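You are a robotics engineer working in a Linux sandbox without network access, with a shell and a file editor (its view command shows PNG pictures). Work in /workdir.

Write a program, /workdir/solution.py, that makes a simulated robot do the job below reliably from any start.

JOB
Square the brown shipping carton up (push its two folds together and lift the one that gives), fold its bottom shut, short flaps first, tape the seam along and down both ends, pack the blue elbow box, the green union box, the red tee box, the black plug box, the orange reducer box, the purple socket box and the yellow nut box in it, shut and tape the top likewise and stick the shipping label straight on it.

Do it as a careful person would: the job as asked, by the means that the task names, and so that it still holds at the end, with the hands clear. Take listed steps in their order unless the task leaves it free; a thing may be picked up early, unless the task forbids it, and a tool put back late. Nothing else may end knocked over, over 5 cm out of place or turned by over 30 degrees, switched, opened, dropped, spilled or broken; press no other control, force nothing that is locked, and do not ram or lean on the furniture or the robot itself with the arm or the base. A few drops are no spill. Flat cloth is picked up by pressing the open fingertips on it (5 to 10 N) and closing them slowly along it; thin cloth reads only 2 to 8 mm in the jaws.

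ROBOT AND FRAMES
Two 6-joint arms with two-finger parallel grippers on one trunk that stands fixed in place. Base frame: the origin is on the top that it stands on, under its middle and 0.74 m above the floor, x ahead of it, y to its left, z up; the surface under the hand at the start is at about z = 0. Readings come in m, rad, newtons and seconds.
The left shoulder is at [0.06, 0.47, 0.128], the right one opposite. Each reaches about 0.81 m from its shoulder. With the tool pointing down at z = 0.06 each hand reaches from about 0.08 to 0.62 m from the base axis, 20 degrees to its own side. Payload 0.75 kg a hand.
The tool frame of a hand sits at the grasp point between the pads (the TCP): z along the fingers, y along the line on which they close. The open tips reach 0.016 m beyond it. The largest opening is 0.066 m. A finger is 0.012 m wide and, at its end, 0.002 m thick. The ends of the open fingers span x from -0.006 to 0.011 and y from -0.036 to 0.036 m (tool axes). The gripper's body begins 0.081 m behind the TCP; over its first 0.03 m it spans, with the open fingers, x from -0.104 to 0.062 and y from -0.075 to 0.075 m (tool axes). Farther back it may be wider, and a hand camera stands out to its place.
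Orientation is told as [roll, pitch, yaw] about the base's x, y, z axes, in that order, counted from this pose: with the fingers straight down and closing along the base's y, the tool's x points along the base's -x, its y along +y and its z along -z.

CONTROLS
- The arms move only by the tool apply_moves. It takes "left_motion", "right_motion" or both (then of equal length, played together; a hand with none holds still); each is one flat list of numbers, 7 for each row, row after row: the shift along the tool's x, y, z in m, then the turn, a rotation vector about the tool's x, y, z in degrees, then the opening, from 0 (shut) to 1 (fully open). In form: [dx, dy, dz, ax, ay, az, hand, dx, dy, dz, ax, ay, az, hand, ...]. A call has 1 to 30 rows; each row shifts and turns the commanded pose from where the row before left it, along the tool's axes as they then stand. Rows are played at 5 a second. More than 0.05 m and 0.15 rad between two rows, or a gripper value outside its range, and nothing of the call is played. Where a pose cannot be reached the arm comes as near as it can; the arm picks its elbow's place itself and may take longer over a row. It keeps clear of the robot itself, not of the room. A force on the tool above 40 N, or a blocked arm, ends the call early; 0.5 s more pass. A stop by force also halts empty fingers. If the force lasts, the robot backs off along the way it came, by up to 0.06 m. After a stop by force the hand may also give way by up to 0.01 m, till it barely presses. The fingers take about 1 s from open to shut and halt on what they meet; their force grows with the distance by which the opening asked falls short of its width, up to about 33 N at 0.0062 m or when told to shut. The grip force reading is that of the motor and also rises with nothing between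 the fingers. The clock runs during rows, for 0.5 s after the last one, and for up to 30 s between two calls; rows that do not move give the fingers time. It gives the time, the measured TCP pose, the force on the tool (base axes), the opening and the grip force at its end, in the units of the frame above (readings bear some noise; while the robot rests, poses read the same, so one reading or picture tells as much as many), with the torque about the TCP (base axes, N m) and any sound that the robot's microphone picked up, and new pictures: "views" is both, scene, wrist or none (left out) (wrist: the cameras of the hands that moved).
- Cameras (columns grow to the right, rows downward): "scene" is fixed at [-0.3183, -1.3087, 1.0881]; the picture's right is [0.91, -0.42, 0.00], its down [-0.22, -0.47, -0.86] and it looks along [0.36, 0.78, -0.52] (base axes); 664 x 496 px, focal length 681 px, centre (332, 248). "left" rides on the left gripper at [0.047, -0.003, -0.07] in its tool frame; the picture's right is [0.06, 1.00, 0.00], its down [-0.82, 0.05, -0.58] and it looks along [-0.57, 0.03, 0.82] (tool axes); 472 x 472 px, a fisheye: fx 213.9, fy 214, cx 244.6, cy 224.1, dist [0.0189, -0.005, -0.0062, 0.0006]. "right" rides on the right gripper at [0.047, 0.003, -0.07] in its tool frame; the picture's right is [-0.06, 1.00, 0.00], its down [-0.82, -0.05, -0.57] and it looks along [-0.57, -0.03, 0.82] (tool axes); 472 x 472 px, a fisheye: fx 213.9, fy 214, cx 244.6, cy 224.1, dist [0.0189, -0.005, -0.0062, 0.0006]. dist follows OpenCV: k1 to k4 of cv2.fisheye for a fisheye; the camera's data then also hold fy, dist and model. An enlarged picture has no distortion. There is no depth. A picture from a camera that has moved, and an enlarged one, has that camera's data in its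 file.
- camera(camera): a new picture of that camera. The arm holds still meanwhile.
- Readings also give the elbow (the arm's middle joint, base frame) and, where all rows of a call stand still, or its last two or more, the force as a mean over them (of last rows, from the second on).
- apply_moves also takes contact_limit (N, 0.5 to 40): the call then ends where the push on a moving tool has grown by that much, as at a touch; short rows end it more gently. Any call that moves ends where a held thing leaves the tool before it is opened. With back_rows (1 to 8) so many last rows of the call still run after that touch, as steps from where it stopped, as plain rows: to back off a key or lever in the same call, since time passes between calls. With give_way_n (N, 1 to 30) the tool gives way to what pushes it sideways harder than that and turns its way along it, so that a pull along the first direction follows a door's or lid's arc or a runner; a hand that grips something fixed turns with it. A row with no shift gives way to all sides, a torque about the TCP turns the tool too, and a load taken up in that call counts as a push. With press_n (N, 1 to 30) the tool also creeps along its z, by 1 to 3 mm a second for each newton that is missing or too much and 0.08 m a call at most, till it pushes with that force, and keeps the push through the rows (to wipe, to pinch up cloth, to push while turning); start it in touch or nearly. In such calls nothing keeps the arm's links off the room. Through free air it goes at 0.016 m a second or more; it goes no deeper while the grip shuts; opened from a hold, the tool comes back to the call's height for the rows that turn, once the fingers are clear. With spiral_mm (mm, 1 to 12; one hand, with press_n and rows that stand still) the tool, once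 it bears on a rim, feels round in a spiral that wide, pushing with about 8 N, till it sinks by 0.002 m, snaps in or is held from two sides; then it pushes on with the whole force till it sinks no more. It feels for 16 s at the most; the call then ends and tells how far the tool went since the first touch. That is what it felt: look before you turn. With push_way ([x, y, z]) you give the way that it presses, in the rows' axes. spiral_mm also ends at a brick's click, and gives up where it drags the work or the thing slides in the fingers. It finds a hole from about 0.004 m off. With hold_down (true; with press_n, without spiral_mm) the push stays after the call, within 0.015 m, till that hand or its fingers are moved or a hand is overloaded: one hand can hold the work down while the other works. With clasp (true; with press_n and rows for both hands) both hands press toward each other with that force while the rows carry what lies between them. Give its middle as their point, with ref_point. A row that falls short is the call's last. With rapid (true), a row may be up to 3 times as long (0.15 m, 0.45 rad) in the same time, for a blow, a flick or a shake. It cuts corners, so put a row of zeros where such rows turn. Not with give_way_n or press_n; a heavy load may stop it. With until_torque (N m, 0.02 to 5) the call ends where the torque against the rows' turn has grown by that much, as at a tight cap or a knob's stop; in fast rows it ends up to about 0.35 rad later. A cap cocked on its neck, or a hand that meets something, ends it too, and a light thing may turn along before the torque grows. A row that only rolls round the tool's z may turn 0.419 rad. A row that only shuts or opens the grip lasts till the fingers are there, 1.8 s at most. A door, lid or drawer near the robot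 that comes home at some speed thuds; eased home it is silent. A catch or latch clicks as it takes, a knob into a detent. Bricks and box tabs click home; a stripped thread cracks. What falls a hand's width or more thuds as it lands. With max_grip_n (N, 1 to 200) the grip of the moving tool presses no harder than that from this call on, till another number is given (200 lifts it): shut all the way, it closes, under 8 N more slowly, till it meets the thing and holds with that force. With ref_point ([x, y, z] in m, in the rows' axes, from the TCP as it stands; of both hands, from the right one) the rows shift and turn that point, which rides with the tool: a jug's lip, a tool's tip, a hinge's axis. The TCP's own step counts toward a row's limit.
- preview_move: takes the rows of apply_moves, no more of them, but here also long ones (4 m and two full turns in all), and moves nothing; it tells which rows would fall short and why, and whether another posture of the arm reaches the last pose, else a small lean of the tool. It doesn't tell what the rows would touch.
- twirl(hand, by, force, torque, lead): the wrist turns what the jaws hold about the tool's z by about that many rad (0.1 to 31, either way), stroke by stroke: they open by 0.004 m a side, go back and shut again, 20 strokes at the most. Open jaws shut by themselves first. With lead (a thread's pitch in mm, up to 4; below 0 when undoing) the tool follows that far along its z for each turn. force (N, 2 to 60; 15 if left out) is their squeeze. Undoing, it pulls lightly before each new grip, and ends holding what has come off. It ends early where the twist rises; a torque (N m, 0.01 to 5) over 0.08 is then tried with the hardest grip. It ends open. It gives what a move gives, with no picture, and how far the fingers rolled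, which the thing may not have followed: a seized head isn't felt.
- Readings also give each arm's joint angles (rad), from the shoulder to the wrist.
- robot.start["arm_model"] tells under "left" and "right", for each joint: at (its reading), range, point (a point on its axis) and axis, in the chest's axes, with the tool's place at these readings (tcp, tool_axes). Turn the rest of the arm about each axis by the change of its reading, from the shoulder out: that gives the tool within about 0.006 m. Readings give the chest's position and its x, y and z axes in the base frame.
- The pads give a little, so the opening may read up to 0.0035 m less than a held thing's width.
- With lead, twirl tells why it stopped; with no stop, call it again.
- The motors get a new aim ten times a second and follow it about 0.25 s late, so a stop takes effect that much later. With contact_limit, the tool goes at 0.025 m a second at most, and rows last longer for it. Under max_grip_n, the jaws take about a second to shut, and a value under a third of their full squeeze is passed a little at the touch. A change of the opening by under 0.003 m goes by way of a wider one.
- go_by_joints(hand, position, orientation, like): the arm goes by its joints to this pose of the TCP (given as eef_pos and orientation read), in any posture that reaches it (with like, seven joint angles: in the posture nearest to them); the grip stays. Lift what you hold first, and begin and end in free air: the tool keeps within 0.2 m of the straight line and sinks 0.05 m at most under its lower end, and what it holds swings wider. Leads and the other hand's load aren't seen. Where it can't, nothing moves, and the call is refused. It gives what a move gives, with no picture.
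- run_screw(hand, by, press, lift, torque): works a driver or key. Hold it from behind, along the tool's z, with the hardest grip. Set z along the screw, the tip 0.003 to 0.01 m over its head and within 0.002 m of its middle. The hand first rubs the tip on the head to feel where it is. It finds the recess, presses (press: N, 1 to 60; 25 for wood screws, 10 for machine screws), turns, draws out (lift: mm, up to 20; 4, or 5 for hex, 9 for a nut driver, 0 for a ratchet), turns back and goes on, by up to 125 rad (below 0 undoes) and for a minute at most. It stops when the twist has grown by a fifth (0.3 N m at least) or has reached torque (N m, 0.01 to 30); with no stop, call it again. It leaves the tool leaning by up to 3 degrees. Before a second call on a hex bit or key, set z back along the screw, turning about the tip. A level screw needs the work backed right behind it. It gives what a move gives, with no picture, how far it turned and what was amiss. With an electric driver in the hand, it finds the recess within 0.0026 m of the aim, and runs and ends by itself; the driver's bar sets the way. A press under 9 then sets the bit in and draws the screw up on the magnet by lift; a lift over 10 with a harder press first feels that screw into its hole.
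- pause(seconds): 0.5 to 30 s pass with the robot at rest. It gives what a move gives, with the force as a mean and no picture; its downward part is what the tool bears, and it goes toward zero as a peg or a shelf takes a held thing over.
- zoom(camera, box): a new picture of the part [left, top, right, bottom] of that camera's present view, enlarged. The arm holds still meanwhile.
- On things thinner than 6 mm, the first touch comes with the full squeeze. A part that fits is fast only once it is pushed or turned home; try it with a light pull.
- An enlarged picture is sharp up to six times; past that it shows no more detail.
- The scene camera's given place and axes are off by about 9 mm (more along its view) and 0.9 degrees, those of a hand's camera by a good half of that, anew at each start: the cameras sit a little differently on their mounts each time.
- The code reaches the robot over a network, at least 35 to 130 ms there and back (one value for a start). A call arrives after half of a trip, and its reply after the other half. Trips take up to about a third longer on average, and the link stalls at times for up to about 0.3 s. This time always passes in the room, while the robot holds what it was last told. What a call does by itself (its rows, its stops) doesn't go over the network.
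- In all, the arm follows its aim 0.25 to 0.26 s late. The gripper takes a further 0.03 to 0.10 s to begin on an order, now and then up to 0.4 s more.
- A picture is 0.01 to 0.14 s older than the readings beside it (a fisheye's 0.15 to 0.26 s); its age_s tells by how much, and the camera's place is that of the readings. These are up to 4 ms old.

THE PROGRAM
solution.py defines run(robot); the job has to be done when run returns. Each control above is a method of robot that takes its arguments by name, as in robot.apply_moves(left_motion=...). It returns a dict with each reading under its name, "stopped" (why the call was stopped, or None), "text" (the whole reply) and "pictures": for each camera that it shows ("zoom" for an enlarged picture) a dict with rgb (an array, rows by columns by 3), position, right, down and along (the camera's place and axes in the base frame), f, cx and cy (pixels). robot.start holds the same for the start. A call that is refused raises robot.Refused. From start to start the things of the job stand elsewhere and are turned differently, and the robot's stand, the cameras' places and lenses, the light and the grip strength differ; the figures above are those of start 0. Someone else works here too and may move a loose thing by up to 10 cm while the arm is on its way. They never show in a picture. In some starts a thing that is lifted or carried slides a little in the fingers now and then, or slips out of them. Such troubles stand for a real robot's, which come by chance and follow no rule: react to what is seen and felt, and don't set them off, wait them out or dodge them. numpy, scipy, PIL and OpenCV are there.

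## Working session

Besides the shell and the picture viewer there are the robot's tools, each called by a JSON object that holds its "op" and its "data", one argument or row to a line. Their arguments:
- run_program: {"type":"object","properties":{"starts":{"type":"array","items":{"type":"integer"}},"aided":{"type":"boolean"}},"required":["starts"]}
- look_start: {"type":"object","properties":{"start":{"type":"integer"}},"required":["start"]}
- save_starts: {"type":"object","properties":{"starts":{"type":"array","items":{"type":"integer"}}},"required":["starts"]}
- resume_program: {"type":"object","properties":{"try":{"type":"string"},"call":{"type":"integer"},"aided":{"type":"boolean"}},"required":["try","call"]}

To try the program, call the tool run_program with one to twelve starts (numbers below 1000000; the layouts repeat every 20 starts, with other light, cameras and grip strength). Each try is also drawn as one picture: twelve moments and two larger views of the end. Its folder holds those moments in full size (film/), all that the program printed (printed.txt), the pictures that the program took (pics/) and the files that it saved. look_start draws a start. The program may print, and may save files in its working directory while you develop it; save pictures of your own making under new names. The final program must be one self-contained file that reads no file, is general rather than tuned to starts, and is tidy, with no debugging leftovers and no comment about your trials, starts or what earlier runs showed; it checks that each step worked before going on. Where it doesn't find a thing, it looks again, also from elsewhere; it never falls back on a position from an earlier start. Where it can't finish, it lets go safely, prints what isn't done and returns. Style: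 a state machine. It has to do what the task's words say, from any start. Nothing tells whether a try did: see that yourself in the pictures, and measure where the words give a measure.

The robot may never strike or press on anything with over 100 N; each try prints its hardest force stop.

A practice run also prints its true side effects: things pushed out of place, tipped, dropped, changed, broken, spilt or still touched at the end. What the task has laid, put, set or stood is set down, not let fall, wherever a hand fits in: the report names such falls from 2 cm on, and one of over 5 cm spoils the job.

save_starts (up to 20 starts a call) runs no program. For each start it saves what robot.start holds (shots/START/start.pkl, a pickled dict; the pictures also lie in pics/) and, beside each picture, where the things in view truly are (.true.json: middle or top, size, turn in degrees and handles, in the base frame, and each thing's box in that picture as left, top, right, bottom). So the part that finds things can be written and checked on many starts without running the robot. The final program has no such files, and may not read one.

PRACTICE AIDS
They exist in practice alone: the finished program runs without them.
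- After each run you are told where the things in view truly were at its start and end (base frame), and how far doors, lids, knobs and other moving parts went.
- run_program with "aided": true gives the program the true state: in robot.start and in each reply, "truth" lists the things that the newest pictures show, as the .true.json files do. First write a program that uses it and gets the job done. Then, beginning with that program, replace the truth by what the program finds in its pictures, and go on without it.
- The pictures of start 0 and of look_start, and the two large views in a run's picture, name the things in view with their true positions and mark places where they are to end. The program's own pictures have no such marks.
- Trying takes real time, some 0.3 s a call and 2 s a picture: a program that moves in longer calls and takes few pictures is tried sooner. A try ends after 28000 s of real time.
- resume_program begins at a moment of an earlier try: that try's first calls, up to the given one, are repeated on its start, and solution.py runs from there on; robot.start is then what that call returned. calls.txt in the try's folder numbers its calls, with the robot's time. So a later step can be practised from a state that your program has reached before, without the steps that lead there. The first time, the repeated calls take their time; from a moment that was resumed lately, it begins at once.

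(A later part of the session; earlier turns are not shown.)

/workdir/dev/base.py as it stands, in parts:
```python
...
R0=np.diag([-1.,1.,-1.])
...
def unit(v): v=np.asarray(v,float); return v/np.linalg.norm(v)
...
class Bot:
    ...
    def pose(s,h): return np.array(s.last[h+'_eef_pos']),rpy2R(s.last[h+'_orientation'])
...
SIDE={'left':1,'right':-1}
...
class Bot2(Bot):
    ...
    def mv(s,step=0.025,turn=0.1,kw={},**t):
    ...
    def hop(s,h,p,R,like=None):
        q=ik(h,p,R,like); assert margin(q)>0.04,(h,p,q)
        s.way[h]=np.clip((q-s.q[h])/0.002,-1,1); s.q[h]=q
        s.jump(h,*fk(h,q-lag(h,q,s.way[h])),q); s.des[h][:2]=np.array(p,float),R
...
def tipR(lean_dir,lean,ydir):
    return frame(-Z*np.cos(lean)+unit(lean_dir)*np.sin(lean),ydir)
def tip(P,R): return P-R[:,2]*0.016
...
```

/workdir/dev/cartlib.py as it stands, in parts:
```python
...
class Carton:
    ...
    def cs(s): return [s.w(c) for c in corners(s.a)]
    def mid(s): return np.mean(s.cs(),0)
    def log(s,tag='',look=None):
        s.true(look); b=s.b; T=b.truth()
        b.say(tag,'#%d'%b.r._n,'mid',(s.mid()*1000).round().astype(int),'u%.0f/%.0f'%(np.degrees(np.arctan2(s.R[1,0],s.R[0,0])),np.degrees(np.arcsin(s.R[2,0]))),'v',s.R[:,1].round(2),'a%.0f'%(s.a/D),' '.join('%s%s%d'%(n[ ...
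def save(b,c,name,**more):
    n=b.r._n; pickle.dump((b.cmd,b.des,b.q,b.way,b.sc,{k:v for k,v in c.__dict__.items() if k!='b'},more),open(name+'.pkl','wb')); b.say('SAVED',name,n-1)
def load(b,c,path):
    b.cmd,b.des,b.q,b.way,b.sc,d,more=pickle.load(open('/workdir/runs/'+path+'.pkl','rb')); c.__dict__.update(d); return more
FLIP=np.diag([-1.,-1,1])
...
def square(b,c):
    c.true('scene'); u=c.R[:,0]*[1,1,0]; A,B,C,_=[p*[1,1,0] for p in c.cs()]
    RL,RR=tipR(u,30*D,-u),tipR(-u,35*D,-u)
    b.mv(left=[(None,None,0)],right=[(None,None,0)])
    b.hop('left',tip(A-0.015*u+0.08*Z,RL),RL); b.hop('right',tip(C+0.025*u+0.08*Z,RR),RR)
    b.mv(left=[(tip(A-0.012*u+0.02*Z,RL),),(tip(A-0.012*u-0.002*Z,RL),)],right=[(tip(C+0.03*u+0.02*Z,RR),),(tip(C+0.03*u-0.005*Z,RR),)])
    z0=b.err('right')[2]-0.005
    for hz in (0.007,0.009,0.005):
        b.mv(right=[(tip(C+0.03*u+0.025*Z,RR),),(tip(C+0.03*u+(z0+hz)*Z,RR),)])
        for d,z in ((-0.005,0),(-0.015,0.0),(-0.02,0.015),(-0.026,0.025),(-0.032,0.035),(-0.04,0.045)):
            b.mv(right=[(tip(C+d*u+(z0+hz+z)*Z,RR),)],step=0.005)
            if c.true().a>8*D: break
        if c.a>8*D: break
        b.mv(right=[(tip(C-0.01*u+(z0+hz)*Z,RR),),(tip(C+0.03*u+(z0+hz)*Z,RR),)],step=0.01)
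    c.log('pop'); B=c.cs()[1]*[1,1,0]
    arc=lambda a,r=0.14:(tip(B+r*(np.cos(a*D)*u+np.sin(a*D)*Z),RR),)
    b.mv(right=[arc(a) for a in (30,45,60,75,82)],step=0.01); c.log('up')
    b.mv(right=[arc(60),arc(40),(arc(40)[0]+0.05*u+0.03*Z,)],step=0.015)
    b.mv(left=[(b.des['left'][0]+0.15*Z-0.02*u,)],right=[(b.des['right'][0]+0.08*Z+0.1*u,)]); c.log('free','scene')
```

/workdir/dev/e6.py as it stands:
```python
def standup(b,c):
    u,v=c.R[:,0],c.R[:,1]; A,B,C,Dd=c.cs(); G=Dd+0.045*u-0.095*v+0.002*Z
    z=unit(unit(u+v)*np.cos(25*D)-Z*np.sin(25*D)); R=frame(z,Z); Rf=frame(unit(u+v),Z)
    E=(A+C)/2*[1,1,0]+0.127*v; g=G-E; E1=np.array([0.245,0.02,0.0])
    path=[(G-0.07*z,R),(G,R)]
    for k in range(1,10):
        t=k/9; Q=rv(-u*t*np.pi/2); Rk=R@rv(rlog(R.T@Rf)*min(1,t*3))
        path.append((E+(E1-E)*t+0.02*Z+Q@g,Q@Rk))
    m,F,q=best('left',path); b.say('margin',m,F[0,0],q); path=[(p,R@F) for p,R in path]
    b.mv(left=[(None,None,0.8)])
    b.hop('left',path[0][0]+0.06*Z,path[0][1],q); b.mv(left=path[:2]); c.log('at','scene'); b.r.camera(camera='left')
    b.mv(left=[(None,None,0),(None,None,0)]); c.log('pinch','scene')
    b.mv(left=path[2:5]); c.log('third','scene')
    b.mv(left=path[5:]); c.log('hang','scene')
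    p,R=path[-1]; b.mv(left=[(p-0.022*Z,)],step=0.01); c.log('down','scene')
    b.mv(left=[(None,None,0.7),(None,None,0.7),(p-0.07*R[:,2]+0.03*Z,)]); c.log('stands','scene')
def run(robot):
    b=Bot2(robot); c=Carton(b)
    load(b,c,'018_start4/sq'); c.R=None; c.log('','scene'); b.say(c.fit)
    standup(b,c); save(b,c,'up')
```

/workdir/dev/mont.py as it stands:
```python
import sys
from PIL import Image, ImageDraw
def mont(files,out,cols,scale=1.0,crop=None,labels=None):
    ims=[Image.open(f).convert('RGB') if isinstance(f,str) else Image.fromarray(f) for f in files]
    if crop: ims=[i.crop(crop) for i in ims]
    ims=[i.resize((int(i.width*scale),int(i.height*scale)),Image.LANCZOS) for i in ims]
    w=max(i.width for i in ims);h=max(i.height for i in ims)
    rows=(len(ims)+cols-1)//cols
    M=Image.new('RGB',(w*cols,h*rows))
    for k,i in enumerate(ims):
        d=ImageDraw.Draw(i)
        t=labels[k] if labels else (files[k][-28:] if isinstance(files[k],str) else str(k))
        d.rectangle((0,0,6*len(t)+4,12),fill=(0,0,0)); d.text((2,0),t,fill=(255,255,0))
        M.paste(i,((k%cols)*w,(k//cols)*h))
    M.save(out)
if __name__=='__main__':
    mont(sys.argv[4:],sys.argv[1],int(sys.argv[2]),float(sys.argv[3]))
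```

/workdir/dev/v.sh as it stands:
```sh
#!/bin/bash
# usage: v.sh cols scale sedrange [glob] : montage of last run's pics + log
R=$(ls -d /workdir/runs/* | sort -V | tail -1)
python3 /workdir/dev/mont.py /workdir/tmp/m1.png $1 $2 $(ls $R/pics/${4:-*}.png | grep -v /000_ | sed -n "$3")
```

View /workdir/tmp/m1.png

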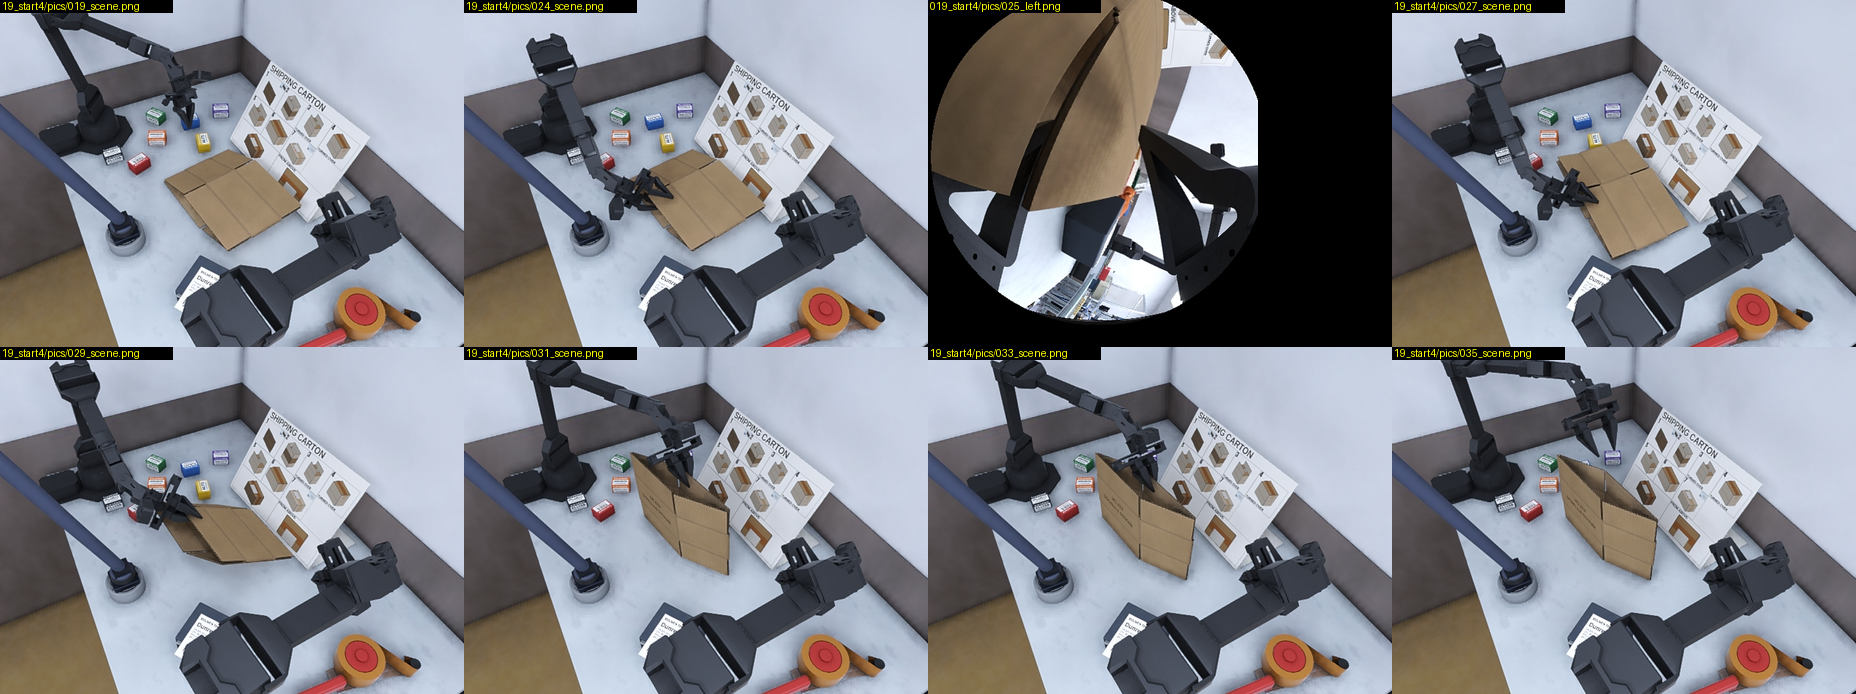

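```bash
cd /workdir
python3 - <<'E'
s=open('/workdir/dev/cartlib.py').read()
i=s.index("    b.mv(right=[arc(60)")
s=s[:i]+'''    return u,B,RL,RR,arc
'''
s=s.replace("RL,RR=tipR(u,30*D,-u)","RL,RR=tipR(u,35*D,-u)").replace("(30,45,60,75,82)","(30,45,60,75,80)")
open('/workdir/dev/cartlib.py','w').write(s)
E
cat > dev/e7.py <<'E'
def run(robot):
    b=Bot2(robot); c=Carton(b)
    u,B,RL,RR,arc=square(b,c); save(b,c,'80',x=(u,B,RL,RR))
    T0=b.pose('left')[0]+0.016*RL[:,2]; r=(B-T0)@u
    def L(t): return (tip(T0+r*(1-np.cos(t*D))*u+r*np.sin(t*D)*Z,RL),)
    for top in (35,55,68):
        for t in range(5,top+1,5):
            b.mv(left=[L(t)],step=0.01)
            if t%10==0 or t>top-5: c.log(t)
        c.log('top','scene')
        b.mv(left=[L(t) for t in range(top,-1,-5)],step=0.012); c.log('back')
        b.mv(right=[(arc(80)[0]+0.08*u,)],step=0.01); c.log('free','scene')
        b.mv(right=[arc(80)],step=0.01); c.log('again')
E
cat dev/base.py dev/cartlib.py dev/e7.py > solution.py
```

```text
(no output)
```

{"op": "run_program", "data": {
  "starts": [4],
  "aided": true
}}

```text
start 4: the program ran to its end; ended at 79 s after 57 calls; force stops 0; side effects: none; picture: runs/020_start4/film.png
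truly, at the start (base frame, m): brown shipping carton middle [0.308, 0.052, 0.002], turned -83.0 degrees; blue elbow box middle [0.357, 0.365, 0.018], turned 173.0 degrees; brown shipping carton inside top [0.263, 0.047, 0.079], turned -83.0 degrees; green union box middle [0.259, 0.45, 0.018], turned -59.0 degrees; red tee box middle [0.125, 0.249, 0.018], turned -162.0 degrees; black plug box middle [0.062, 0.328, 0.018], turned -2.0 degrees; orange reducer box middle [0.221, 0.338, 0.018], turned -26.0 degrees; purple socket box middle [0.484, 0.371, 0.018], turned -23.0 degrees; yellow nut box middle [0.349, 0.243, 0.018], turned 74.0 degrees; shipping label middle [0.102, -0.268, 0.075], turned -58.0 degrees; red tape gun middle [0.375, -0.471, 0.029], turned -7.0 degrees; label feeder middle [0.124, -0.254, 0.038], turned -58.0 degrees; brown shipping carton right wall middle [0.329, -0.132, 0.004], turned to 2.0 degrees (shut 90.0, open 0.0); brown shipping carton right top flap middle [0.413, -0.122, 0.004], turned to -0.0 degrees (shut 90.0, open 0.0); brown shipping carton right bottom flap middle [0.245, -0.141, 0.004], turned to -0.0 degrees (shut 90.0, open 0.0); brown shipping carton back wall middle [0.325, -0.097, 0.011], turned to 178.0 degrees (shut 90.0, open 0.0)
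truly, at the end (base frame, m): brown shipping carton middle [0.306, 0.061, 0.002], turned -84.0 degrees; blue elbow box middle [0.357, 0.365, 0.018], turned 173.0 degrees; green union box middle [0.259, 0.45, 0.018], turned -59.0 degrees; red tee box middle [0.125, 0.249, 0.018], turned -162.0 degrees; black plug box middle [0.062, 0.328, 0.018], turned -2.0 degrees; orange reducer box middle [0.221, 0.338, 0.018], turned -26.0 degrees; purple socket box middle [0.484, 0.371, 0.018], turned -23.0 degrees; yellow nut box middle [0.349, 0.243, 0.018], turned 74.0 degrees; shipping label middle [0.102, -0.268, 0.075], turned -58.0 degrees; brown shipping carton back wall middle [0.315, -0.022, 0.13], turned to 123.8 degrees (shut 90.0, open 0.0); brown shipping carton left wall middle [0.299, 0.13, 0.067], turned to 56.2 degrees (shut 90.0, open 0.0); brown shipping carton right wall middle [0.323, -0.092, 0.065], turned to 56.2 degrees (shut 90.0, open 0.0); brown shipping carton back top flap middle [0.404, -0.013, 0.13], turned to 0.0 degrees (shut 90.0, open 0.0); brown shipping carton left bottom flap middle [0.215, 0.121, 0.067], turned to 0.0 degrees (shut 90.0, open 0.0); brown shipping carton left top flap middle [0.383, 0.139, 0.067], turned to 0.0 degrees (shut 90.0, open 0.0); brown shipping carton back bottom flap middle [0.227, -0.032, 0.13], turned to 0.0 degrees (shut 90.0, open 0.0)
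truly, parts that move: brown shipping carton right wall turns from 90 (shut) to 0 (open) degrees: 2 at the start, 2 to 116.7 on the way, 56.2 at the end; brown shipping carton right top flap turns from 90 (shut) to 0 (open) degrees: -0 at the start, -0 to -0 on the way, -0 at the end; brown shipping carton right bottom flap turns from 90 (shut) to 0 (open) degrees: -0 at the start, -0 to -0 on the way, -0 at the end; brown shipping carton back wall turns from 90 (shut) to 0 (open) degrees: 178 at the start, 63.3 to 178 on the way, 123.8 at the end; brown shipping carton left wall turns from 90 (shut) to 0 (open) degrees: 2 at the start, 2 to 116.7 on the way, 56.2 at the end; brown shipping carton left bottom flap turns from 90 (shut) to 0 (open) degrees: 0 at the start, 0 to 0 on the way, 0 at the end; brown shipping carton left top flap turns from 90 (shut) to 0 (open) degrees: 0 at the start, 0 to 0 on the way, 0 at the end; brown shipping carton front bottom flap turns from 90 (shut) to 0 (open) degrees: 0 at the start, 0 to 0 on the way, 0 at the end
```

```bash
cd /workdir; R=$(ls -d runs/* | sort -V | tail -1); echo $R; cat $R/log.txt | cut -c1-220; dev/v.sh 3 0.7 '2,20p'
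```

```text
runs/020_start4
pop #11 mid [316  -8  17] u-83/-0 v [0.99 0.12 0.  ] a10  | l[-1  1  3] F[-3  9 16] r[  5 -11  -5] F[  1 -15  -9] 
up #12 mid [309  52  79] u-83/-1 v [ 0.99  0.13 -0.  ] a81  | l[-1  2  3] F[-3  8 14] r[ 6 -2  7] F[ -4 -10   4] 
SAVED 80 11
10 #14 mid [307  52  94] u-82/-8 v [0.99 0.13 0.  ] a89  | l[-2  3 -4] F[ -1   2 -10] r[4 0 7] F[-4 -8  5] 
20 #16 mid [308  47 113] u-83/-19 v [ 0.99  0.13 -0.  ] a100  | l[-1  3 -3] F[ -1   5 -10] r[4 0 8] F[-3 -9  5] 
30 #18 mid [310  39 131] u-83/-29 v [ 0.99  0.13 -0.  ] a111  | l[ 0  3 -2] F[  1   3 -11] r[4 1 7] F[-4 -7  5] 
35 #19 mid [310  34 139] u-83/-34 v [ 0.99  0.12 -0.  ] a117  | l[ 1  3 -2] F[  0   2 -10] r[4 1 7] F[-2 -8  5] 
top #20 mid [311  34 139] u-83/-34 v [ 0.99  0.12 -0.  ] a117  | l[ 1  3 -2] F[  0   2 -10] r[4 1 7] F[-2 -8  5] 
back #21 mid [308  54  78] u-83/0 v [0.99 0.12 0.  ] a82  | l[2 2 0] F[0 4 9] r[3 1 8] F[-2 -6  6] 
free #23 mid [310  25  67] u-84/0 v [0.99 0.11 0.  ] a58  | l[2 2 0] F[ 0  5 11] r[-1 -1 -1] F[10  9 -1] 
again #24 mid [310  25  67] u-84/0 v [0.99 0.11 0.  ] a58  | l[2 2 0] F[0 3 9] r[-1  0 -1] F[ -8 -11  -2] 
10 #26 mid [310  22  67] u-84/-0 v [0.99 0.11 0.  ] a57  | l[-1  0 -1] F[ 0  1 -9] r[ 0  1 -1] F[ -7 -10  -1] 
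20 #28 mid [310  22  67] u-84/-0 v [0.99 0.11 0.  ] a57  | l[-1  1 -1] F[ 0  0 -9] r[0 1 0] F[-7 -8  0] 
30 #30 mid [310  22  67] u-84/-0 v [0.99 0.11 0.  ] a57  | l[-1  1  0] F[  0   0 -10] r[1 2 0] F[-5 -7  0] 
40 #32 mid [310  22  67] u-84/-0 v [0.99 0.11 0.  ] a57  | l[ 0  0 -1] F[-8  9 -4] r[1 2 0] F[-4 -6  1] 
50 #34 mid [310  22  67] u-84/0 v [0.99 0.11 0.  ] a57  | l[0 0 0] F[-8 10 -5] r[1 2 0] F[-4 -4  1] 
55 #35 mid [310  22  67] u-84/0 v [0.99 0.11 0.  ] a57  | l[-1  0 -1] F[-8 10 -6] r[1 2 0] F[-3 -5  0] 
top #36 mid [310  22  67] u-84/0 v [0.99 0.11 0.  ] a57  | l[-1  0 -1] F[-8 10 -6] r[1 2 0] F[-3 -5  0] 
back #37 mid [311  19  66] u-84/-0 v [ 0.99  0.11 -0.  ] a56  | l[1 0 1] F[ 2 -1  5] r[1 3 0] F[-3 -4  1] 
free #39 mid [311  19  66] u-84/0 v [ 0.99  0.11 -0.  ] a56  | l[1 1 0] F[0 0 8] r[-1  0  0] F[11  9 -2] 
again #40 mid [311  19  66] u-84/-0 v [ 0.99  0.11 -0.  ] a56  | l[1 1 0] F[0 0 7] r[ 0 -1  0] F[ -8 -11  -1] 
10 #42 mid [311  19  66] u-84/-0 v [ 0.99  0.11 -0.  ] a56  | l[-1  0 -1] F[-1  1 -9] r[0 0 1] F[-8 -9 -2] 
20 #44 mid [311  19  66] u-84/-0 v [ 0.99  0.11 -0.  ] a56  | l[-1  0 -1] F[  0  -1 -10] r[1 0 1] F[-7 -8  0] 
30 #46 mid [311  19  66] u-84/-0 v [ 0.99  0.11 -0.  ] a56  | l[-1  0 -1] F[ 0  0 -9] r[1 0 1] F[-6 -7  0] 
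40 #48 mid [311  19  66] u-84/0 v [ 0.99  0.1  -0.  ] a56  | l[0 1 0] F[-8  9 -4] r[1 0 1] F[-5 -5 -1] 
50 #50 mid [311  19  66] u-84/0 v [ 0.99  0.11 -0.  ] a56  | l[-1  1  0] F[-8  9 -5] r[1 1 2] F[-4 -5  1] 
60 #52 mid [311  19  66] u-84/0 v [ 0.99  0.11 -0.  ] a56  | l[-1  1 -1] F[-7 11 -5] r[1 1 2] F[-4 -5  0] 
65 #53 mid [311  19  66] u-84/0 v [ 0.99  0.11 -0.  ] a56  | l[ 0  2 -2] F[-8 12 -5] r[1 1 2] F[-3 -4  1] 
top #54 mid [311  19  66] u-84/0 v [ 0.99  0.11 -0.  ] a56  | l[ 0  2 -2] F[-8 12 -5] r[1 1 2] F[-3 -4  1] 
back #55 mid [311  19  66] u-84/-0 v [ 0.99  0.11 -0.  ] a56  | l[ 1  1 -1] F[-1  0  4] r[2 2 1] F[ 0 -1  2] 
free #57 mid [311  19  66] u-84/0 v [ 0.99  0.11 -0.  ] a56  | l[ 0  1 -2] F[0 1 3] r[-1 -1 -1] F[11  9 -1] 
again #58 mid [311  19  66] u-84/-0 v [ 0.99  0.11 -0.  ] a56  | l[ 0  2 -2] F[0 1 3] r[-1 -1  2] F[ -7 -10   0] 
```

View /workdir/tmp/m1.png

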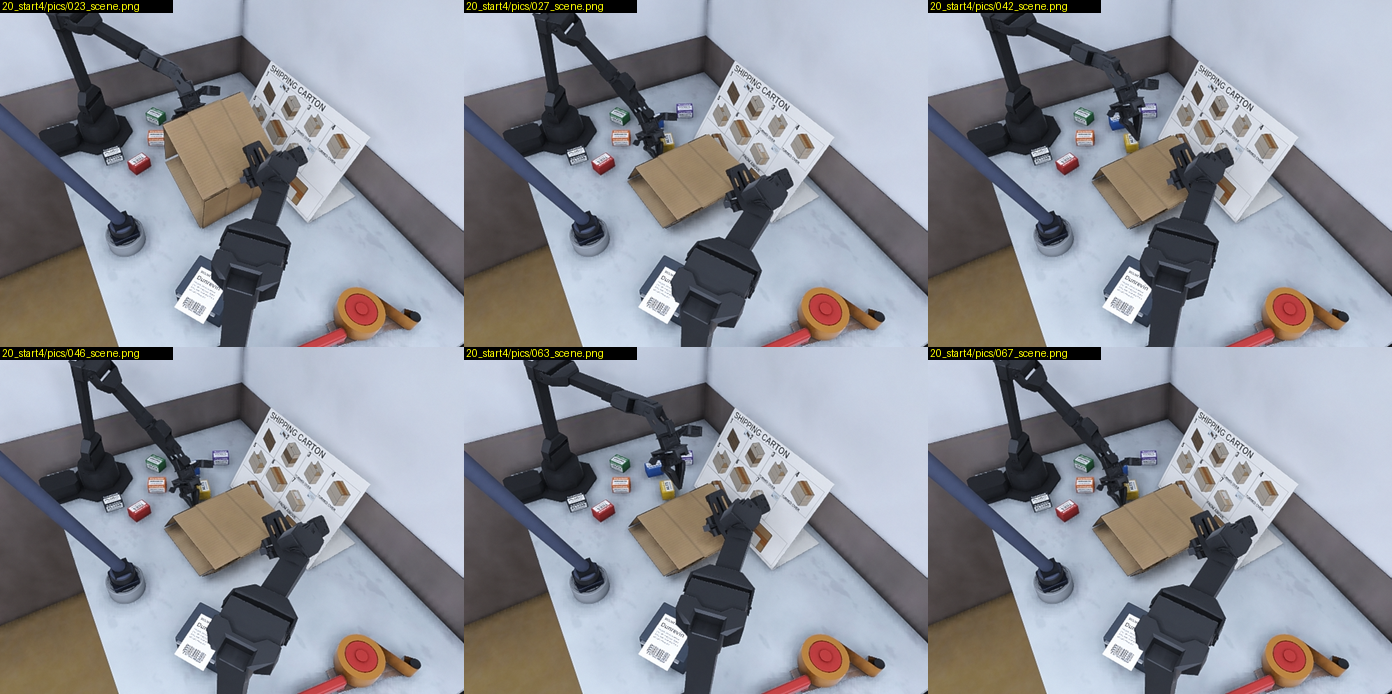

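```bash
cd /workdir; cat > dev/e7.py <<'E'
def run(robot):
    b=Bot2(robot); c=Carton(b)
    u,B,RL,RR=load(b,c,'020_start4/80')['x']; c.log('','scene')
    T0=b.pose('left')[0]+0.016*RL[:,2]; r=(B-T0)@u
    def L(t): return (tip(T0+r*(1-np.cos(t*D))*u+r*np.sin(t*D)*Z,RL),)
    b.mv(left=[L(t) for t in range(5,51,5)],step=0.012); c.log(50)
    for t in (55,60,65,70,73):
        b.mv(left=[L(t)],step=0.012); c.log(t)
    c.log('top','scene'); save(b,c,'top')
    for t in (60,50,40,30,20,10,0):
        b.mv(left=[L(t+5),L(t)],step=0.012); c.log(t)
    b.mv(right=[(b.des['right'][0]+0.08*u,)],left=[(b.des['left'][0]-0.04*u+0.1*Z,)],step=0.01); c.log('free','scene')
    b.last=robot.pause(seconds=20); c.log('later'); save(b,c,'sq')
E
cat dev/base.py dev/cartlib.py dev/e7.py > solution.py
```

```text
(no output)
```

{"op": "resume_program", "data": {
  "try": "020_start4",
  "call": 11,
  "aided": true
}}

```text
start 4: the program ran to its end; ended at 63 s after 18 calls; force stops 3, the hardest at 50 N; side effects: none; picture: runs/021_start4/film.png
truly, at the start (base frame, m): brown shipping carton middle [0.308, 0.052, 0.002], turned -83.0 degrees; blue elbow box middle [0.357, 0.365, 0.018], turned 173.0 degrees; brown shipping carton inside top [0.263, 0.047, 0.079], turned -83.0 degrees; green union box middle [0.259, 0.45, 0.018], turned -59.0 degrees; red tee box middle [0.125, 0.249, 0.018], turned -162.0 degrees; black plug box middle [0.062, 0.328, 0.018], turned -2.0 degrees; orange reducer box middle [0.221, 0.338, 0.018], turned -26.0 degrees; purple socket box middle [0.484, 0.371, 0.018], turned -23.0 degrees; yellow nut box middle [0.349, 0.243, 0.018], turned 74.0 degrees; shipping label middle [0.102, -0.268, 0.075], turned -58.0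 degrees; red tape gun middle [0.375, -0.471, 0.029], turned -7.0 degrees; label feeder middle [0.124, -0.254, 0.038], turned -58.0 degrees; brown shipping carton right wall middle [0.329, -0.132, 0.004], turned to 2.0 degrees (shut 90.0, open 0.0); brown shipping carton right top flap middle [0.413, -0.122, 0.004], turned to -0.0 degrees (shut 90.0, open 0.0); brown shipping carton right bottom flap middle [0.245, -0.141, 0.004], turned to -0.0 degrees (shut 90.0, open 0.0); brown shipping carton back wall middle [0.325, -0.097, 0.011], turned to 178.0 degrees (shut 90.0, open 0.0)
truly, at the end (base frame, m): brown shipping carton middle [0.315, 0.069, 0.002], turned -81.0 degrees; blue elbow box middle [0.357, 0.365, 0.018], turned 173.0 degrees; green union box middle [0.259, 0.45, 0.018], turned -59.0 degrees; red tee box middle [0.125, 0.249, 0.018], turned -162.0 degrees; black plug box middle [0.062, 0.328, 0.018], turned -2.0 degrees; orange reducer box middle [0.221, 0.338, 0.018], turned -26.0 degrees; purple socket box middle [0.484, 0.371, 0.018], turned -23.0 degrees; yellow nut box middle [0.349, 0.243, 0.018], turned 74.0 degrees; shipping label middle [0.102, -0.268, 0.075], turned -58.0 degrees; brown shipping carton left wall middle [0.301, 0.157, 0.076], turned to 72.8 degrees (shut 90.0, open 0.0); brown shipping carton left bottom flap middle [0.217, 0.144, 0.076], turned to 0.0 degrees (shut 90.0, open 0.0); brown shipping carton left top flap middle [0.385, 0.17, 0.076], turned to 0.0 degrees (shut 90.0, open 0.0); brown shipping carton right wall middle [0.336, -0.064, 0.075], turned to 72.8 degrees (shut 90.0, open 0.0); brown shipping carton right bottom flap middle [0.252, -0.077, 0.075], turned to 0.7 degrees (shut 90.0, open 0.0); brown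 shipping carton right top flap middle [0.42, -0.051, 0.075], turned to -0.0 degrees (shut 90.0, open 0.0); brown shipping carton back wall middle [0.322, 0.025, 0.149], turned to 107.2 degrees (shut 90.0, open 0.0)
truly, parts that move: brown shipping carton right wall turns from 90 (shut) to 0 (open) degrees: 2 at the start, 2 to 135 on the way, 72.8 at the end; brown shipping carton right top flap turns from 90 (shut) to 0 (open) degrees: -0 at the start, -0 to -0 on the way, -0 at the end; brown shipping carton right bottom flap turns from 90 (shut) to 0 (open) degrees: -0 at the start, -0 to 0.7 on the way, 0.7 at the end; brown shipping carton back wall turns from 90 (shut) to 0 (open) degrees: 178 at the start, 45 to 178 on the way, 107.2 at the end; brown shipping carton left wall turns from 90 (shut) to 0 (open) degrees: 2 at the start, 2 to 135.1 on the way, 72.8 at the end; brown shipping carton left bottom flap turns from 90 (shut) to 0 (open) degrees: 0 at the start, 0 to 0 on the way, 0 at the end; brown shipping carton left top flap turns from 90 (shut) to 0 (open) degrees: 0 at the start, 0 to 0 on the way, 0 at the end; brown shipping carton front bottom flap turns from 90 (shut) to 0 (open) degrees: 0 at the start, 0 to 0 on the way, 0 at the end
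STOP stopped in row 1 (left hand): the force on the tool passed its limit at 40 N (the readings are from after the stop); the commanded pose is now the measured one
STOP stopped in row 4 (left hand): the force on the tool passed its limit at 50 N (the readings are from after the stop); the commanded pose is now the measured one
STOP stopped in row 6 (left hand): the force on the tool passed its limit at 43 N (the readings are from after the stop); the commanded pose is now the measured one
```

```bash
cd /workdir; R=$(ls -d runs/* | sort -V | tail -1); echo $R; cat $R/log.txt | cut -c1-220; dev/v.sh 3 0.7 '2,20p'
```

```text
runs/021_start4
 #2 mid [309  52  79] u-82/-1 v [0.99 0.13 0.  ] a81  | l[0 1 3] F[-3  8 14] r[ 6 -2  7] F[ -5 -11   3] 
50 #3 mid [314  14 160] u-84/-50 v [0.99 0.11 0.  ] a132  | l[ 2  2 -2] F[-8 11 -4] r[3 0 7] F[-4 -8  5] 
55 #4 mid [315   8 165] u-84/-54 v [ 0.99  0.11 -0.  ] a135  | l[ 2  6 -4] F[-10  19  -5] r[ 4 -2  6] F[ -4 -13   8] 
60 #5 mid [322  -2 170] u-83/-60 v [ 0.99  0.13 -0.  ] a135  | l[ 6 10  0] F[-9 27 -2] r[ 12 -10   2] F[  3 -16   6] 
65 #6 mid [325 -13 173] u-82/-72 v [ 0.99  0.14 -0.  ] a135  | l[ 7 10  9] F[-10  26   4] r[ 15 -15 -10] F[  4 -16  -4] 
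70 #7 mid [326 -22 180] u-80/-83 v [0.99 0.13 0.01] a135  | l[ 7 10 21] F[-10  29   6] r[ 15 -16 -15] F[  3 -16  -8] 
73 #8 mid [329 -26 180] u-79/-84 v [0.99 0.13 0.01] a135  | l[0 0 0] F[-2  3 -2] r[ 18 -20 -16] F[-3 -4 -1] stopped in row 1 (left hand): the force on the tool passed its limit at 40 N (the readings are from after the st
top #9 mid [329 -26 180] u-79/-84 v [0.99 0.13 0.01] a135  | l[0 0 0] F[-2  3 -2] r[ 18 -20 -16] F[-3 -4 -1] stopped in row 1 (left hand): the force on the tool passed its limit at 40 N (the readings are from after the s
SAVED top 8
60 #10 mid [324 -12 170] u-76/-72 v [0.98 0.17 0.02] a129  | l[ 3  0 18] F[ 8 -9  8] r[ 19 -20 -16] F[-1 -1  0] 
50 #11 mid [323   4 163] u-80/-63 v [0.99 0.16 0.01] a120  | l[ 5  1 25] F[ 7 -3 13] r[ 19 -20 -16] F[-1 -3  0] 
40 #12 mid [322  17 154] u-81/-54 v [ 0.99  0.16 -0.  ] a112  | l[ 5  1 34] F[ 3  7 25] r[ 19 -20 -16] F[-1 -3  3] 
30 #13 mid [322  25 147] u-81/-47 v [0.99 0.15 0.  ] a106  | l[0 0 0] F[-5  6 -6] r[ 20 -21 -14] F[-1 -3  0] stopped in row 4 (left hand): the force on the tool passed its limit at 50 N (the readings are from after the s
20 #14 mid [326  30 139] u-82/-40 v [0.99 0.14 0.  ] a101  | l[0 0 0] F[-4  5 -5] r[ 23 -23 -10] F[-2 -4 -1] stopped in row 6 (left hand): the force on the tool passed its limit at 43 N (the readings are from after the s
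10 #15 mid [324  41  98] u-81/-12 v [0.99 0.16 0.  ] a84  | l[7 1 9] F[0 9 7] r[ 26 -23   1] F[ 0 -5 11] 
0 #16 mid [323  43  78] u-80/-2 v [ 0.99  0.17 -0.  ] a74  | l[5 2 7] F[0 6 5] r[ 26 -23   2] F[ 0 -6 11] 
free #18 mid [318  47  75] u-81/0 v [ 0.99  0.16 -0.  ] a73  | l[ 1 -4  8] F[ -2  -3 -10] r[ 19 -24  -4] F[12  8 -1] 
later #19 mid [318  47  75] u-81/0 v [ 0.99  0.16 -0.  ] a73  | l[ 3 -5 14] F[ 2 -2 -3] r[ 18 -26  -3] F[ 4  4 -2] 
SAVED sq 18
```

View /workdir/tmp/m1.png

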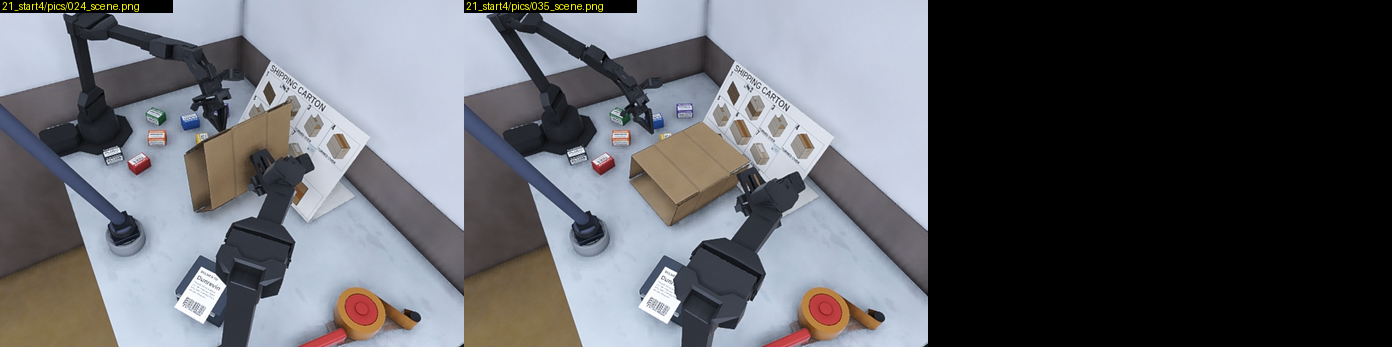

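```bash
cd /workdir
python3 - <<'E'
s=open('/workdir/dev/e6.py').read()
s=s[:s.index('def run')]
s=s.replace("G=Dd+0.045*u","G=Dd+0.085*u").replace("np.cos(25*D)-Z*np.sin(25*D)","np.cos(8*D)-Z*np.sin(8*D)").replace("[0.245,0.02,0.0]","[0.2,0.02,0.0]")
s=s.replace("; c.log('at','scene'); b.r.camera(camera='left')","").replace("c.log('third','scene')","c.log('third')").replace("c.log('down','scene')","c.log('down')")
open('/workdir/dev/cartlib.py','a').write(s)
E
cat > dev/e8.py <<'E'
def hinge(c,n,end=-1):
    A,B,C,Dd=c.cs(); p,q,h=dict(front=(A,B,.0505),right=(B,C,.047),back=(C,Dd,.0505),left=(Dd,A,.047))[n]
    t=unit(q-p); m=(p+q)/2+end*h*c.R[:,1]; i=np.cross(Z,t); i=unit(i*np.sign(i@(c.mid()-m)))
    return m,i,t
def fpt(H,f,r,off=0.004): return H[0]+r*(np.sin(f*D)*H[1]+np.cos(f*D)*Z)+off*(-np.cos(f*D)*H[1]+np.sin(f*D)*Z)
def run(robot):
    b=Bot2(robot); c=Carton(b); load(b,c,'021_start4/sq'); c.log('','scene')
    b.hop('right',np.array([0.3,-0.33,0.25]),R0)
    standup(b,c); save(b,c,'up')
    H={h:hinge(c,h) for h in SIDE}; R={h:tipR(H[h][1],25*D,H[h][1]*(-1 if h=='left' else 1)) for h in SIDE}
    b.mv(left=[(None,None,0)],right=[(None,None,0)])
    for h in SIDE: b.hop(h,tip(fpt(H[h],0,0.11,0.05),R[h]),R[h])
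    b.mv(**{h:[(tip(fpt(H[h],0,0.05,0.03),R[h]),)] for h in SIDE})
    for f,r in ((0,0.05),(20,0.05),(40,0.05),(60,0.05),(75,0.045),(90,0.04),(105,0.035),(120,0.03)):
        b.mv(**{h:[(tip(fpt(H[h],f,r),R[h]),)] for h in SIDE},step=0.01); c.log(f,'scene' if f in(60,90,120) else None)
    b.mv(**{h:[(tip(fpt(H[h],0,0.1,0.0),R[h]),)] for h in SIDE},step=0.01); c.log('off','scene'); save(b,c,'short')
E
cat dev/base.py dev/cartlib.py dev/e8.py > solution.py
```

```text
(no output)
```

{"op": "resume_program", "data": {
  "try": "021_start4",
  "call": 18,
  "aided": true
}}

```text
start 4: the program crashed; ended at 30 s after 2 calls; force stops 1, the hardest at 40 N; side effects: none; picture: runs/022_start4/film.png
truly, at the start (base frame, m): brown shipping carton middle [0.308, 0.052, 0.002], turned -83.0 degrees; blue elbow box middle [0.357, 0.365, 0.018], turned 173.0 degrees; brown shipping carton inside top [0.263, 0.047, 0.079], turned -83.0 degrees; green union box middle [0.259, 0.45, 0.018], turned -59.0 degrees; red tee box middle [0.125, 0.249, 0.018], turned -162.0 degrees; black plug box middle [0.062, 0.328, 0.018], turned -2.0 degrees; orange reducer box middle [0.221, 0.338, 0.018], turned -26.0 degrees; purple socket box middle [0.484, 0.371, 0.018], turned -23.0 degrees; yellow nut box middle [0.349, 0.243, 0.018], turned 74.0 degrees; shipping label middle [0.102, -0.268, 0.075], turned -58.0 degrees; red tape gun middle [0.375, -0.471, 0.029], turned -7.0 degrees; label feeder middle [0.124, -0.254, 0.038], turned -58.0 degrees; brown shipping carton right wall middle [0.329, -0.132, 0.004], turned to 2.0 degrees (shut 90.0, open 0.0); brown shipping carton right top flap middle [0.413, -0.122, 0.004], turned to -0.0 degrees (shut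 90.0, open 0.0); brown shipping carton right bottom flap middle [0.245, -0.141, 0.004], turned to -0.0 degrees (shut 90.0, open 0.0); brown shipping carton back wall middle [0.325, -0.097, 0.011], turned to 178.0 degrees (shut 90.0, open 0.0)
truly, at the end (base frame, m): brown shipping carton middle [0.329, 0.025, 0.113], turned -92.0 degrees; blue elbow box middle [0.357, 0.365, 0.018], turned 173.0 degrees; green union box middle [0.259, 0.45, 0.018], turned -59.0 degrees; red tee box middle [0.125, 0.249, 0.018], turned -162.0 degrees; black plug box middle [0.062, 0.328, 0.018], turned -2.0 degrees; orange reducer box middle [0.221, 0.338, 0.018], turned -26.0 degrees; purple socket box middle [0.484, 0.371, 0.018], turned -23.0 degrees; yellow nut box middle [0.349, 0.243, 0.018], turned 74.0 degrees; shipping label middle [0.102, -0.268, 0.075], turned -58.0 degrees; brown shipping carton left wall middle [0.326, -0.05, 0.225], turned to 89.0 degrees (shut 90.0, open 0.0); brown shipping carton left bottom flap middle [0.241, -0.046, 0.225], turned to 0.0 degrees (shut 90.0, open 0.0); brown shipping carton left top flap middle [0.411, -0.053, 0.225], turned to 0.0 degrees (shut 90.0, open 0.0); brown shipping carton front bottom flap middle [0.24, 0.029, 0.113], turned to 0.1 degrees (shut 90.0, open 0.0); brown shipping carton front top flap middle [0.418, 0.022, 0.113], turned to 0.0 degrees (shut 90.0, open 0.0); brown shipping carton back wall middle [0.323, -0.128, 0.114], turned to 91.0 degrees (shut 90.0, open 0.0); brown shipping carton back bottom flap middle [0.234, -0.125, 0.114], turned to -0.0 degrees (shut 90.0, open 0.0)
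truly, parts that move: brown shipping carton right wall turns from 90 (shut) to 0 (open) degrees: 2 at the start, 2 to 135 on the way, 134.9 at the end; brown shipping carton right top flap turns from 90 (shut) to 0 (open) degrees: -0 at the start, -0 to -0 on the way, -0 at the end; brown shipping carton right bottom flap turns from 90 (shut) to 0 (open) degrees: -0 at the start, -0 to -0 on the way, -0 at the end; brown shipping carton back wall turns from 90 (shut) to 0 (open) degrees: 178 at the start, 45 to 178 on the way, 91 at the end; brown shipping carton left wall turns from 90 (shut) to 0 (open) degrees: 81.3 at the start, 81.3 to 135.1 on the way, 89 at the end; brown shipping carton left bottom flap turns from 90 (shut) to 0 (open) degrees: 0 at the start, 0 to 0 on the way, 0 at the end; brown shipping carton left top flap turns from 90 (shut) to 0 (open) degrees: 0 at the start, 0 to 0 on the way, 0 at the end; brown shipping carton back top flap turns from 90 (shut) to 0 (open) degrees: 0 at the start, 0 to 0 on the way, 0 at the end
Traceback (most recent call last):
  File "solution.py", line 270, in run
    standup(b,c); save(b,c,'up')
    ~~~~~~~^^^^^
  File "solution.py", line 254, in standup
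    m,F,q=best('left',path); b.say('margin',m,F[0,0],q); path=[(p,R@F) for p,R in path]
          ~~~~^^^^^^^^^^^^^
  File "solution.py", line 226, in best
    return max(out,key=lambda t:t[0])
ValueError: max() iterable argument is empty
```

```bash
cd /workdir; R=$(ls -d runs/* | sort -V | tail -1); echo $R; cat $R/log.txt | cut -c1-220; dev/v.sh 4 0.7 '2,20p'; head -3 $R/calls.txt; tail -2 $R/calls.txt
```

```text
runs/022_start4
 #2 mid [329 -26 180] u-78/-84 v [0.99 0.12 0.01] a135  | l[  34 -179  130] F[0 1 0] r[  9  60 -16] F[-3 -4 -2] stopped in row 1 (left hand): the force on the tool passed its limit at 40 N (the readings are from after th
1 0.1 s camera
2 1.5 s apply_moves
3 3.5 s go_by_joints
19 28.0 s camera
20 29.6 s go_by_jointsTraceback (most recent call last):
  File "/workdir/dev/mont.py", line 17, in <module>
    mont(sys.argv[4:],sys.argv[1],int(sys.argv[2]),float(sys.argv[3]))
    ~~~~^^^^^^^^^^^^^^^^^^^^^^^^^^^^^^^^^^^^^^^^^^^^^^^^^^^^^^^^^^^^^^
  File "/workdir/dev/mont.py", line 7, in mont
    w=max(i.width for i in ims);h=max(i.height for i in ims)
ValueError: max() iterable argument is empty
```

```bash
cd /workdir; python3 - <<'E'
s=open('/workdir/dev/cartlib.py').read()
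s=s.replace("n=b.r._n; pickle","n=b.r._n+getattr(b,'base',0); more['n']=n-1; pickle").replace("c.__dict__.update(d); return more","c.__dict__.update(d); b.base=more.get('n',29); return more")
open('/workdir/dev/cartlib.py','w').write(s)
E
tail -2 runs/021_start4/calls.txt; cat dev/base.py dev/cartlib.py dev/e8.py > solution.py
cat > dev/l.sh <<'E'
#!/bin/bash
# l.sh cols scale sedrange [glob]: last run's log + montage
R=$(ls -d /workdir/runs/* | sort -V | tail -1); basename $R; sed 's/array//g' $R/log.txt | cut -c1-${W:-190}; /workdir/dev/v.sh ${1:-4} ${2:-0.7} ${3:-1,20p} "$4" 2>/dev/null
E
chmod +x dev/l.sh
```

```text
28 42.7 s camera
29 63.3 s pause
```

{"op": "resume_program", "data": {
  "try": "021_start4",
  "call": 29,
  "aided": true
}}

```text
start 4: the program ran to its end; ended at 102 s after 30 calls; force stops 3, the hardest at 52 N; side effects: none; picture: runs/023_start4/film.png
truly, at the start (base frame, m): brown shipping carton middle [0.308, 0.052, 0.002], turned -83.0 degrees; blue elbow box middle [0.357, 0.365, 0.018], turned 173.0 degrees; brown shipping carton inside top [0.263, 0.047, 0.079], turned -83.0 degrees; green union box middle [0.259, 0.45, 0.018], turned -59.0 degrees; red tee box middle [0.125, 0.249, 0.018], turned -162.0 degrees; black plug box middle [0.062, 0.328, 0.018], turned -2.0 degrees; orange reducer box middle [0.221, 0.338, 0.018], turned -26.0 degrees; purple socket box middle [0.484, 0.371, 0.018], turned -23.0 degrees; yellow nut box middle [0.349, 0.243, 0.018], turned 74.0 degrees; shipping label middle [0.102, -0.268, 0.075], turned -58.0 degrees; red tape gun middle [0.375, -0.471, 0.029], turned -7.0 degrees; label feeder middle [0.124, -0.254, 0.038], turned -58.0 degrees; brown shipping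 carton right wall middle [0.329, -0.132, 0.004], turned to 2.0 degrees (shut 90.0, open 0.0); brown shipping carton right top flap middle [0.413, -0.122, 0.004], turned to -0.0 degrees (shut 90.0, open 0.0); brown shipping carton right bottom flap middle [0.245, -0.141, 0.004], turned to -0.0 degrees (shut 90.0, open 0.0); brown shipping carton back wall middle [0.325, -0.097, 0.011], turned to 178.0 degrees (shut 90.0, open 0.0)
truly, at the end (base frame, m): brown shipping carton middle [0.204, 0.005, 0.127], turned -77.0 degrees; blue elbow box middle [0.357, 0.365, 0.018], turned 173.0 degrees; brown shipping carton inside top [0.279, 0.022, 0.171], turned -77.0 degrees; green union box middle [0.259, 0.45, 0.018], turned -59.0 degrees; red tee box middle [0.125, 0.249, 0.018], turned -162.0 degrees; black plug box middle [0.062, 0.328, 0.018], turned -2.0 degrees; orange reducer box middle [0.221, 0.338, 0.018], turned -26.0 degrees; purple socket box middle [0.484, 0.371, 0.018], turned -23.0 degrees; yellow nut box middle [0.349, 0.243, 0.018], turned 74.0 degrees; shipping label middle [0.102, -0.268, 0.075], turned -58.0 degrees; brown shipping carton left bottom flap middle [0.26, 0.099, 0.199], turned to 48.3 degrees (shut 90.0, open 0.0); brown shipping carton right bottom flap middle [0.3, -0.065, 0.201], turned to 42.4 degrees (shut 90.0, open 0.0); brown shipping carton back bottom flap middle [0.356, 0.032, 0.215], turned to -1.5 degrees (shut 90.0, open 0.0); brown shipping carton front bottom flap middle [0.203, 0.004, 0.215], turned to -1.5 degrees (shut 90.0, open 0.0); brown shipping carton left wall middle [0.255, 0.128, 0.127], turned to 87.4 degrees (shut 90.0, open 0.0); brown shipping carton right wall middle [0.305, -0.091, 0.127], turned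 to 87.4 degrees (shut 90.0, open 0.0)
truly, parts that move: brown shipping carton right wall turns from 90 (shut) to 0 (open) degrees: 2 at the start, 2 to 134.9 on the way, 87.4 at the end; brown shipping carton right top flap turns from 90 (shut) to 0 (open) degrees: -0 at the start, -0 to -0 on the way, -0 at the end; brown shipping carton right bottom flap turns from 90 (shut) to 0 (open) degrees: -0 at the start, -0 to 85.2 on the way, 42.4 at the end; brown shipping carton back wall turns from 90 (shut) to 0 (open) degrees: 178 at the start, 45.1 to 178 on the way, 101.8 at the end; brown shipping carton left wall turns from 90 (shut) to 0 (open) degrees: 134.9 at the start, 72.5 to 134.9 on the way, 87.4 at the end; brown shipping carton left bottom flap turns from 90 (shut) to 0 (open) degrees: 0 at the start, 0 to 96.9 on the way, 48.3 at the end; brown shipping carton left top flap turns from 90 (shut) to 0 (open) degrees: 0 at the start, 0 to 0 on the way, 0 at the end; brown shipping carton back top flap turns from 90 (shut) to 0 (open) degrees: 0 at the start, 0 to 0 on the way, 0 at the end
```

```bash
cd /workdir; dev/l.sh 4 0.7 2,20p
```

```text
023_start4
 #2 mid [318  48  76] u-81/-0 v [ 0.99  0.15 -0.  ] a75  | l[ 5 -9 21] F[ 5 -2 -4] r[ 16 -25  -4] F[ 6  4 -1] 
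margin 0.6676569578696144 1.0 [-1.7578  0.0934  2.3616  1.8341  1.1805 -0.9043]
pinch #8 mid [318  44  75] u-81/0 v [ 0.99  0.16 -0.  ] a72 bB-2 | l[ 1 -2  2] F[0 3 2] r[ 1 -1  4] F[ 3  2 -4] 
third #9 mid [288  30 144] u-80/-0 v [ 0.85  0.15 -0.51] a78  | l[-1 -1 -4] F[-1 -1 -9] r[ 1 -1  4] F[ 3  4 -2] 
hang #11 mid [279  23 137] u-80/-2 v [ 0.03  0.04 -1.  ] a78 bB-1 | l[ 1 -1  0] F[-12  10  -8] r[ 1 -1  5] F[ 3  2 -3] 
down #12 mid [280  19 127] u-80/-0 v [-0.01 -0.   -1.  ] a78  | l[ 4 -1  8] F[ 7 -6 17] r[ 1 -1  5] F[ 3  2 -2] 
stands #14 mid [279  19 127] u-80/-0 v [ 0.  0. -1.] a78  | l[1 2 1] F[ 0  0 -8] r[ 1 -1  5] F[4 2 0] 
SAVED up 42
0 #19 mid [279  18 127] u-80/-0 v [-0.  0. -1.] a78  | l[1 1 0] F[-6  9 -5] r[1 0 0] F[ -9 -11  -7] 
20 #20 mid [281  16 127] u-79/0 v [-0. -0. -1.] a78 lB15 rB15 | l[2 3 0] F[-7 15  0] r[ 4 -4  1] F[ -8 -16   0] 
40 #21 mid [283  15 126] u-79/0 v [-0. -0. -1.] a79 bB-4 fB-4 lB32 rB33 | l[3 3 1] F[-8 17 -2] r[ 5 -5  1] F[ -7 -19  -4] 
60 #23 mid [284  15 126] u-78/0 v [ 0. -0. -1.] a82 bB-6 fB-6 lB49 rB50 | l[5 4 5] F[-5 16  2] r[ 4 -5  4] F[ -8 -20  -1] 
75 #24 mid [280  16 126] u-76/0 v [ 0.  0. -1.] a85 bB-4 fB-4 lB61 rB62 | l[3 0 9] F[ 5 -2 15] r[-1  2  7] F[ 4  4 15] 
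90 #26 mid [279  18 126] u-77/0 v [ 0.  0. -1.] a87 bB-1 fB-2 lB76 rB74 | l[ 3 -2  8] F[ 6 -7 15] r[-3  4  6] F[ 6 14 11] 
105 #27 mid [279  18 126] u-77/-0 v [ 0.  0. -1.] a87 fB-1 lB81 rB78 | l[ 1 -3 13] F[  8 -14  12] r[-2  3 10] F[ 8 13  8] 
120 #29 mid [278  18 126] u-77/-0 v [ 0.  0. -1.] a88 lB96 rB85 | l[ 0 -4 10] F[  8 -16   8] r[-3  4 12] F[ 7 15  9] 
off #31 mid [280  19 127] u-77/0 v [ 0. -0. -1.] a87 lB48 rB42 | l[ 1  0 -1] F[ 0 -1 -7] r[0 0 0] F[-1  1 -9] 
SAVED short 59
```

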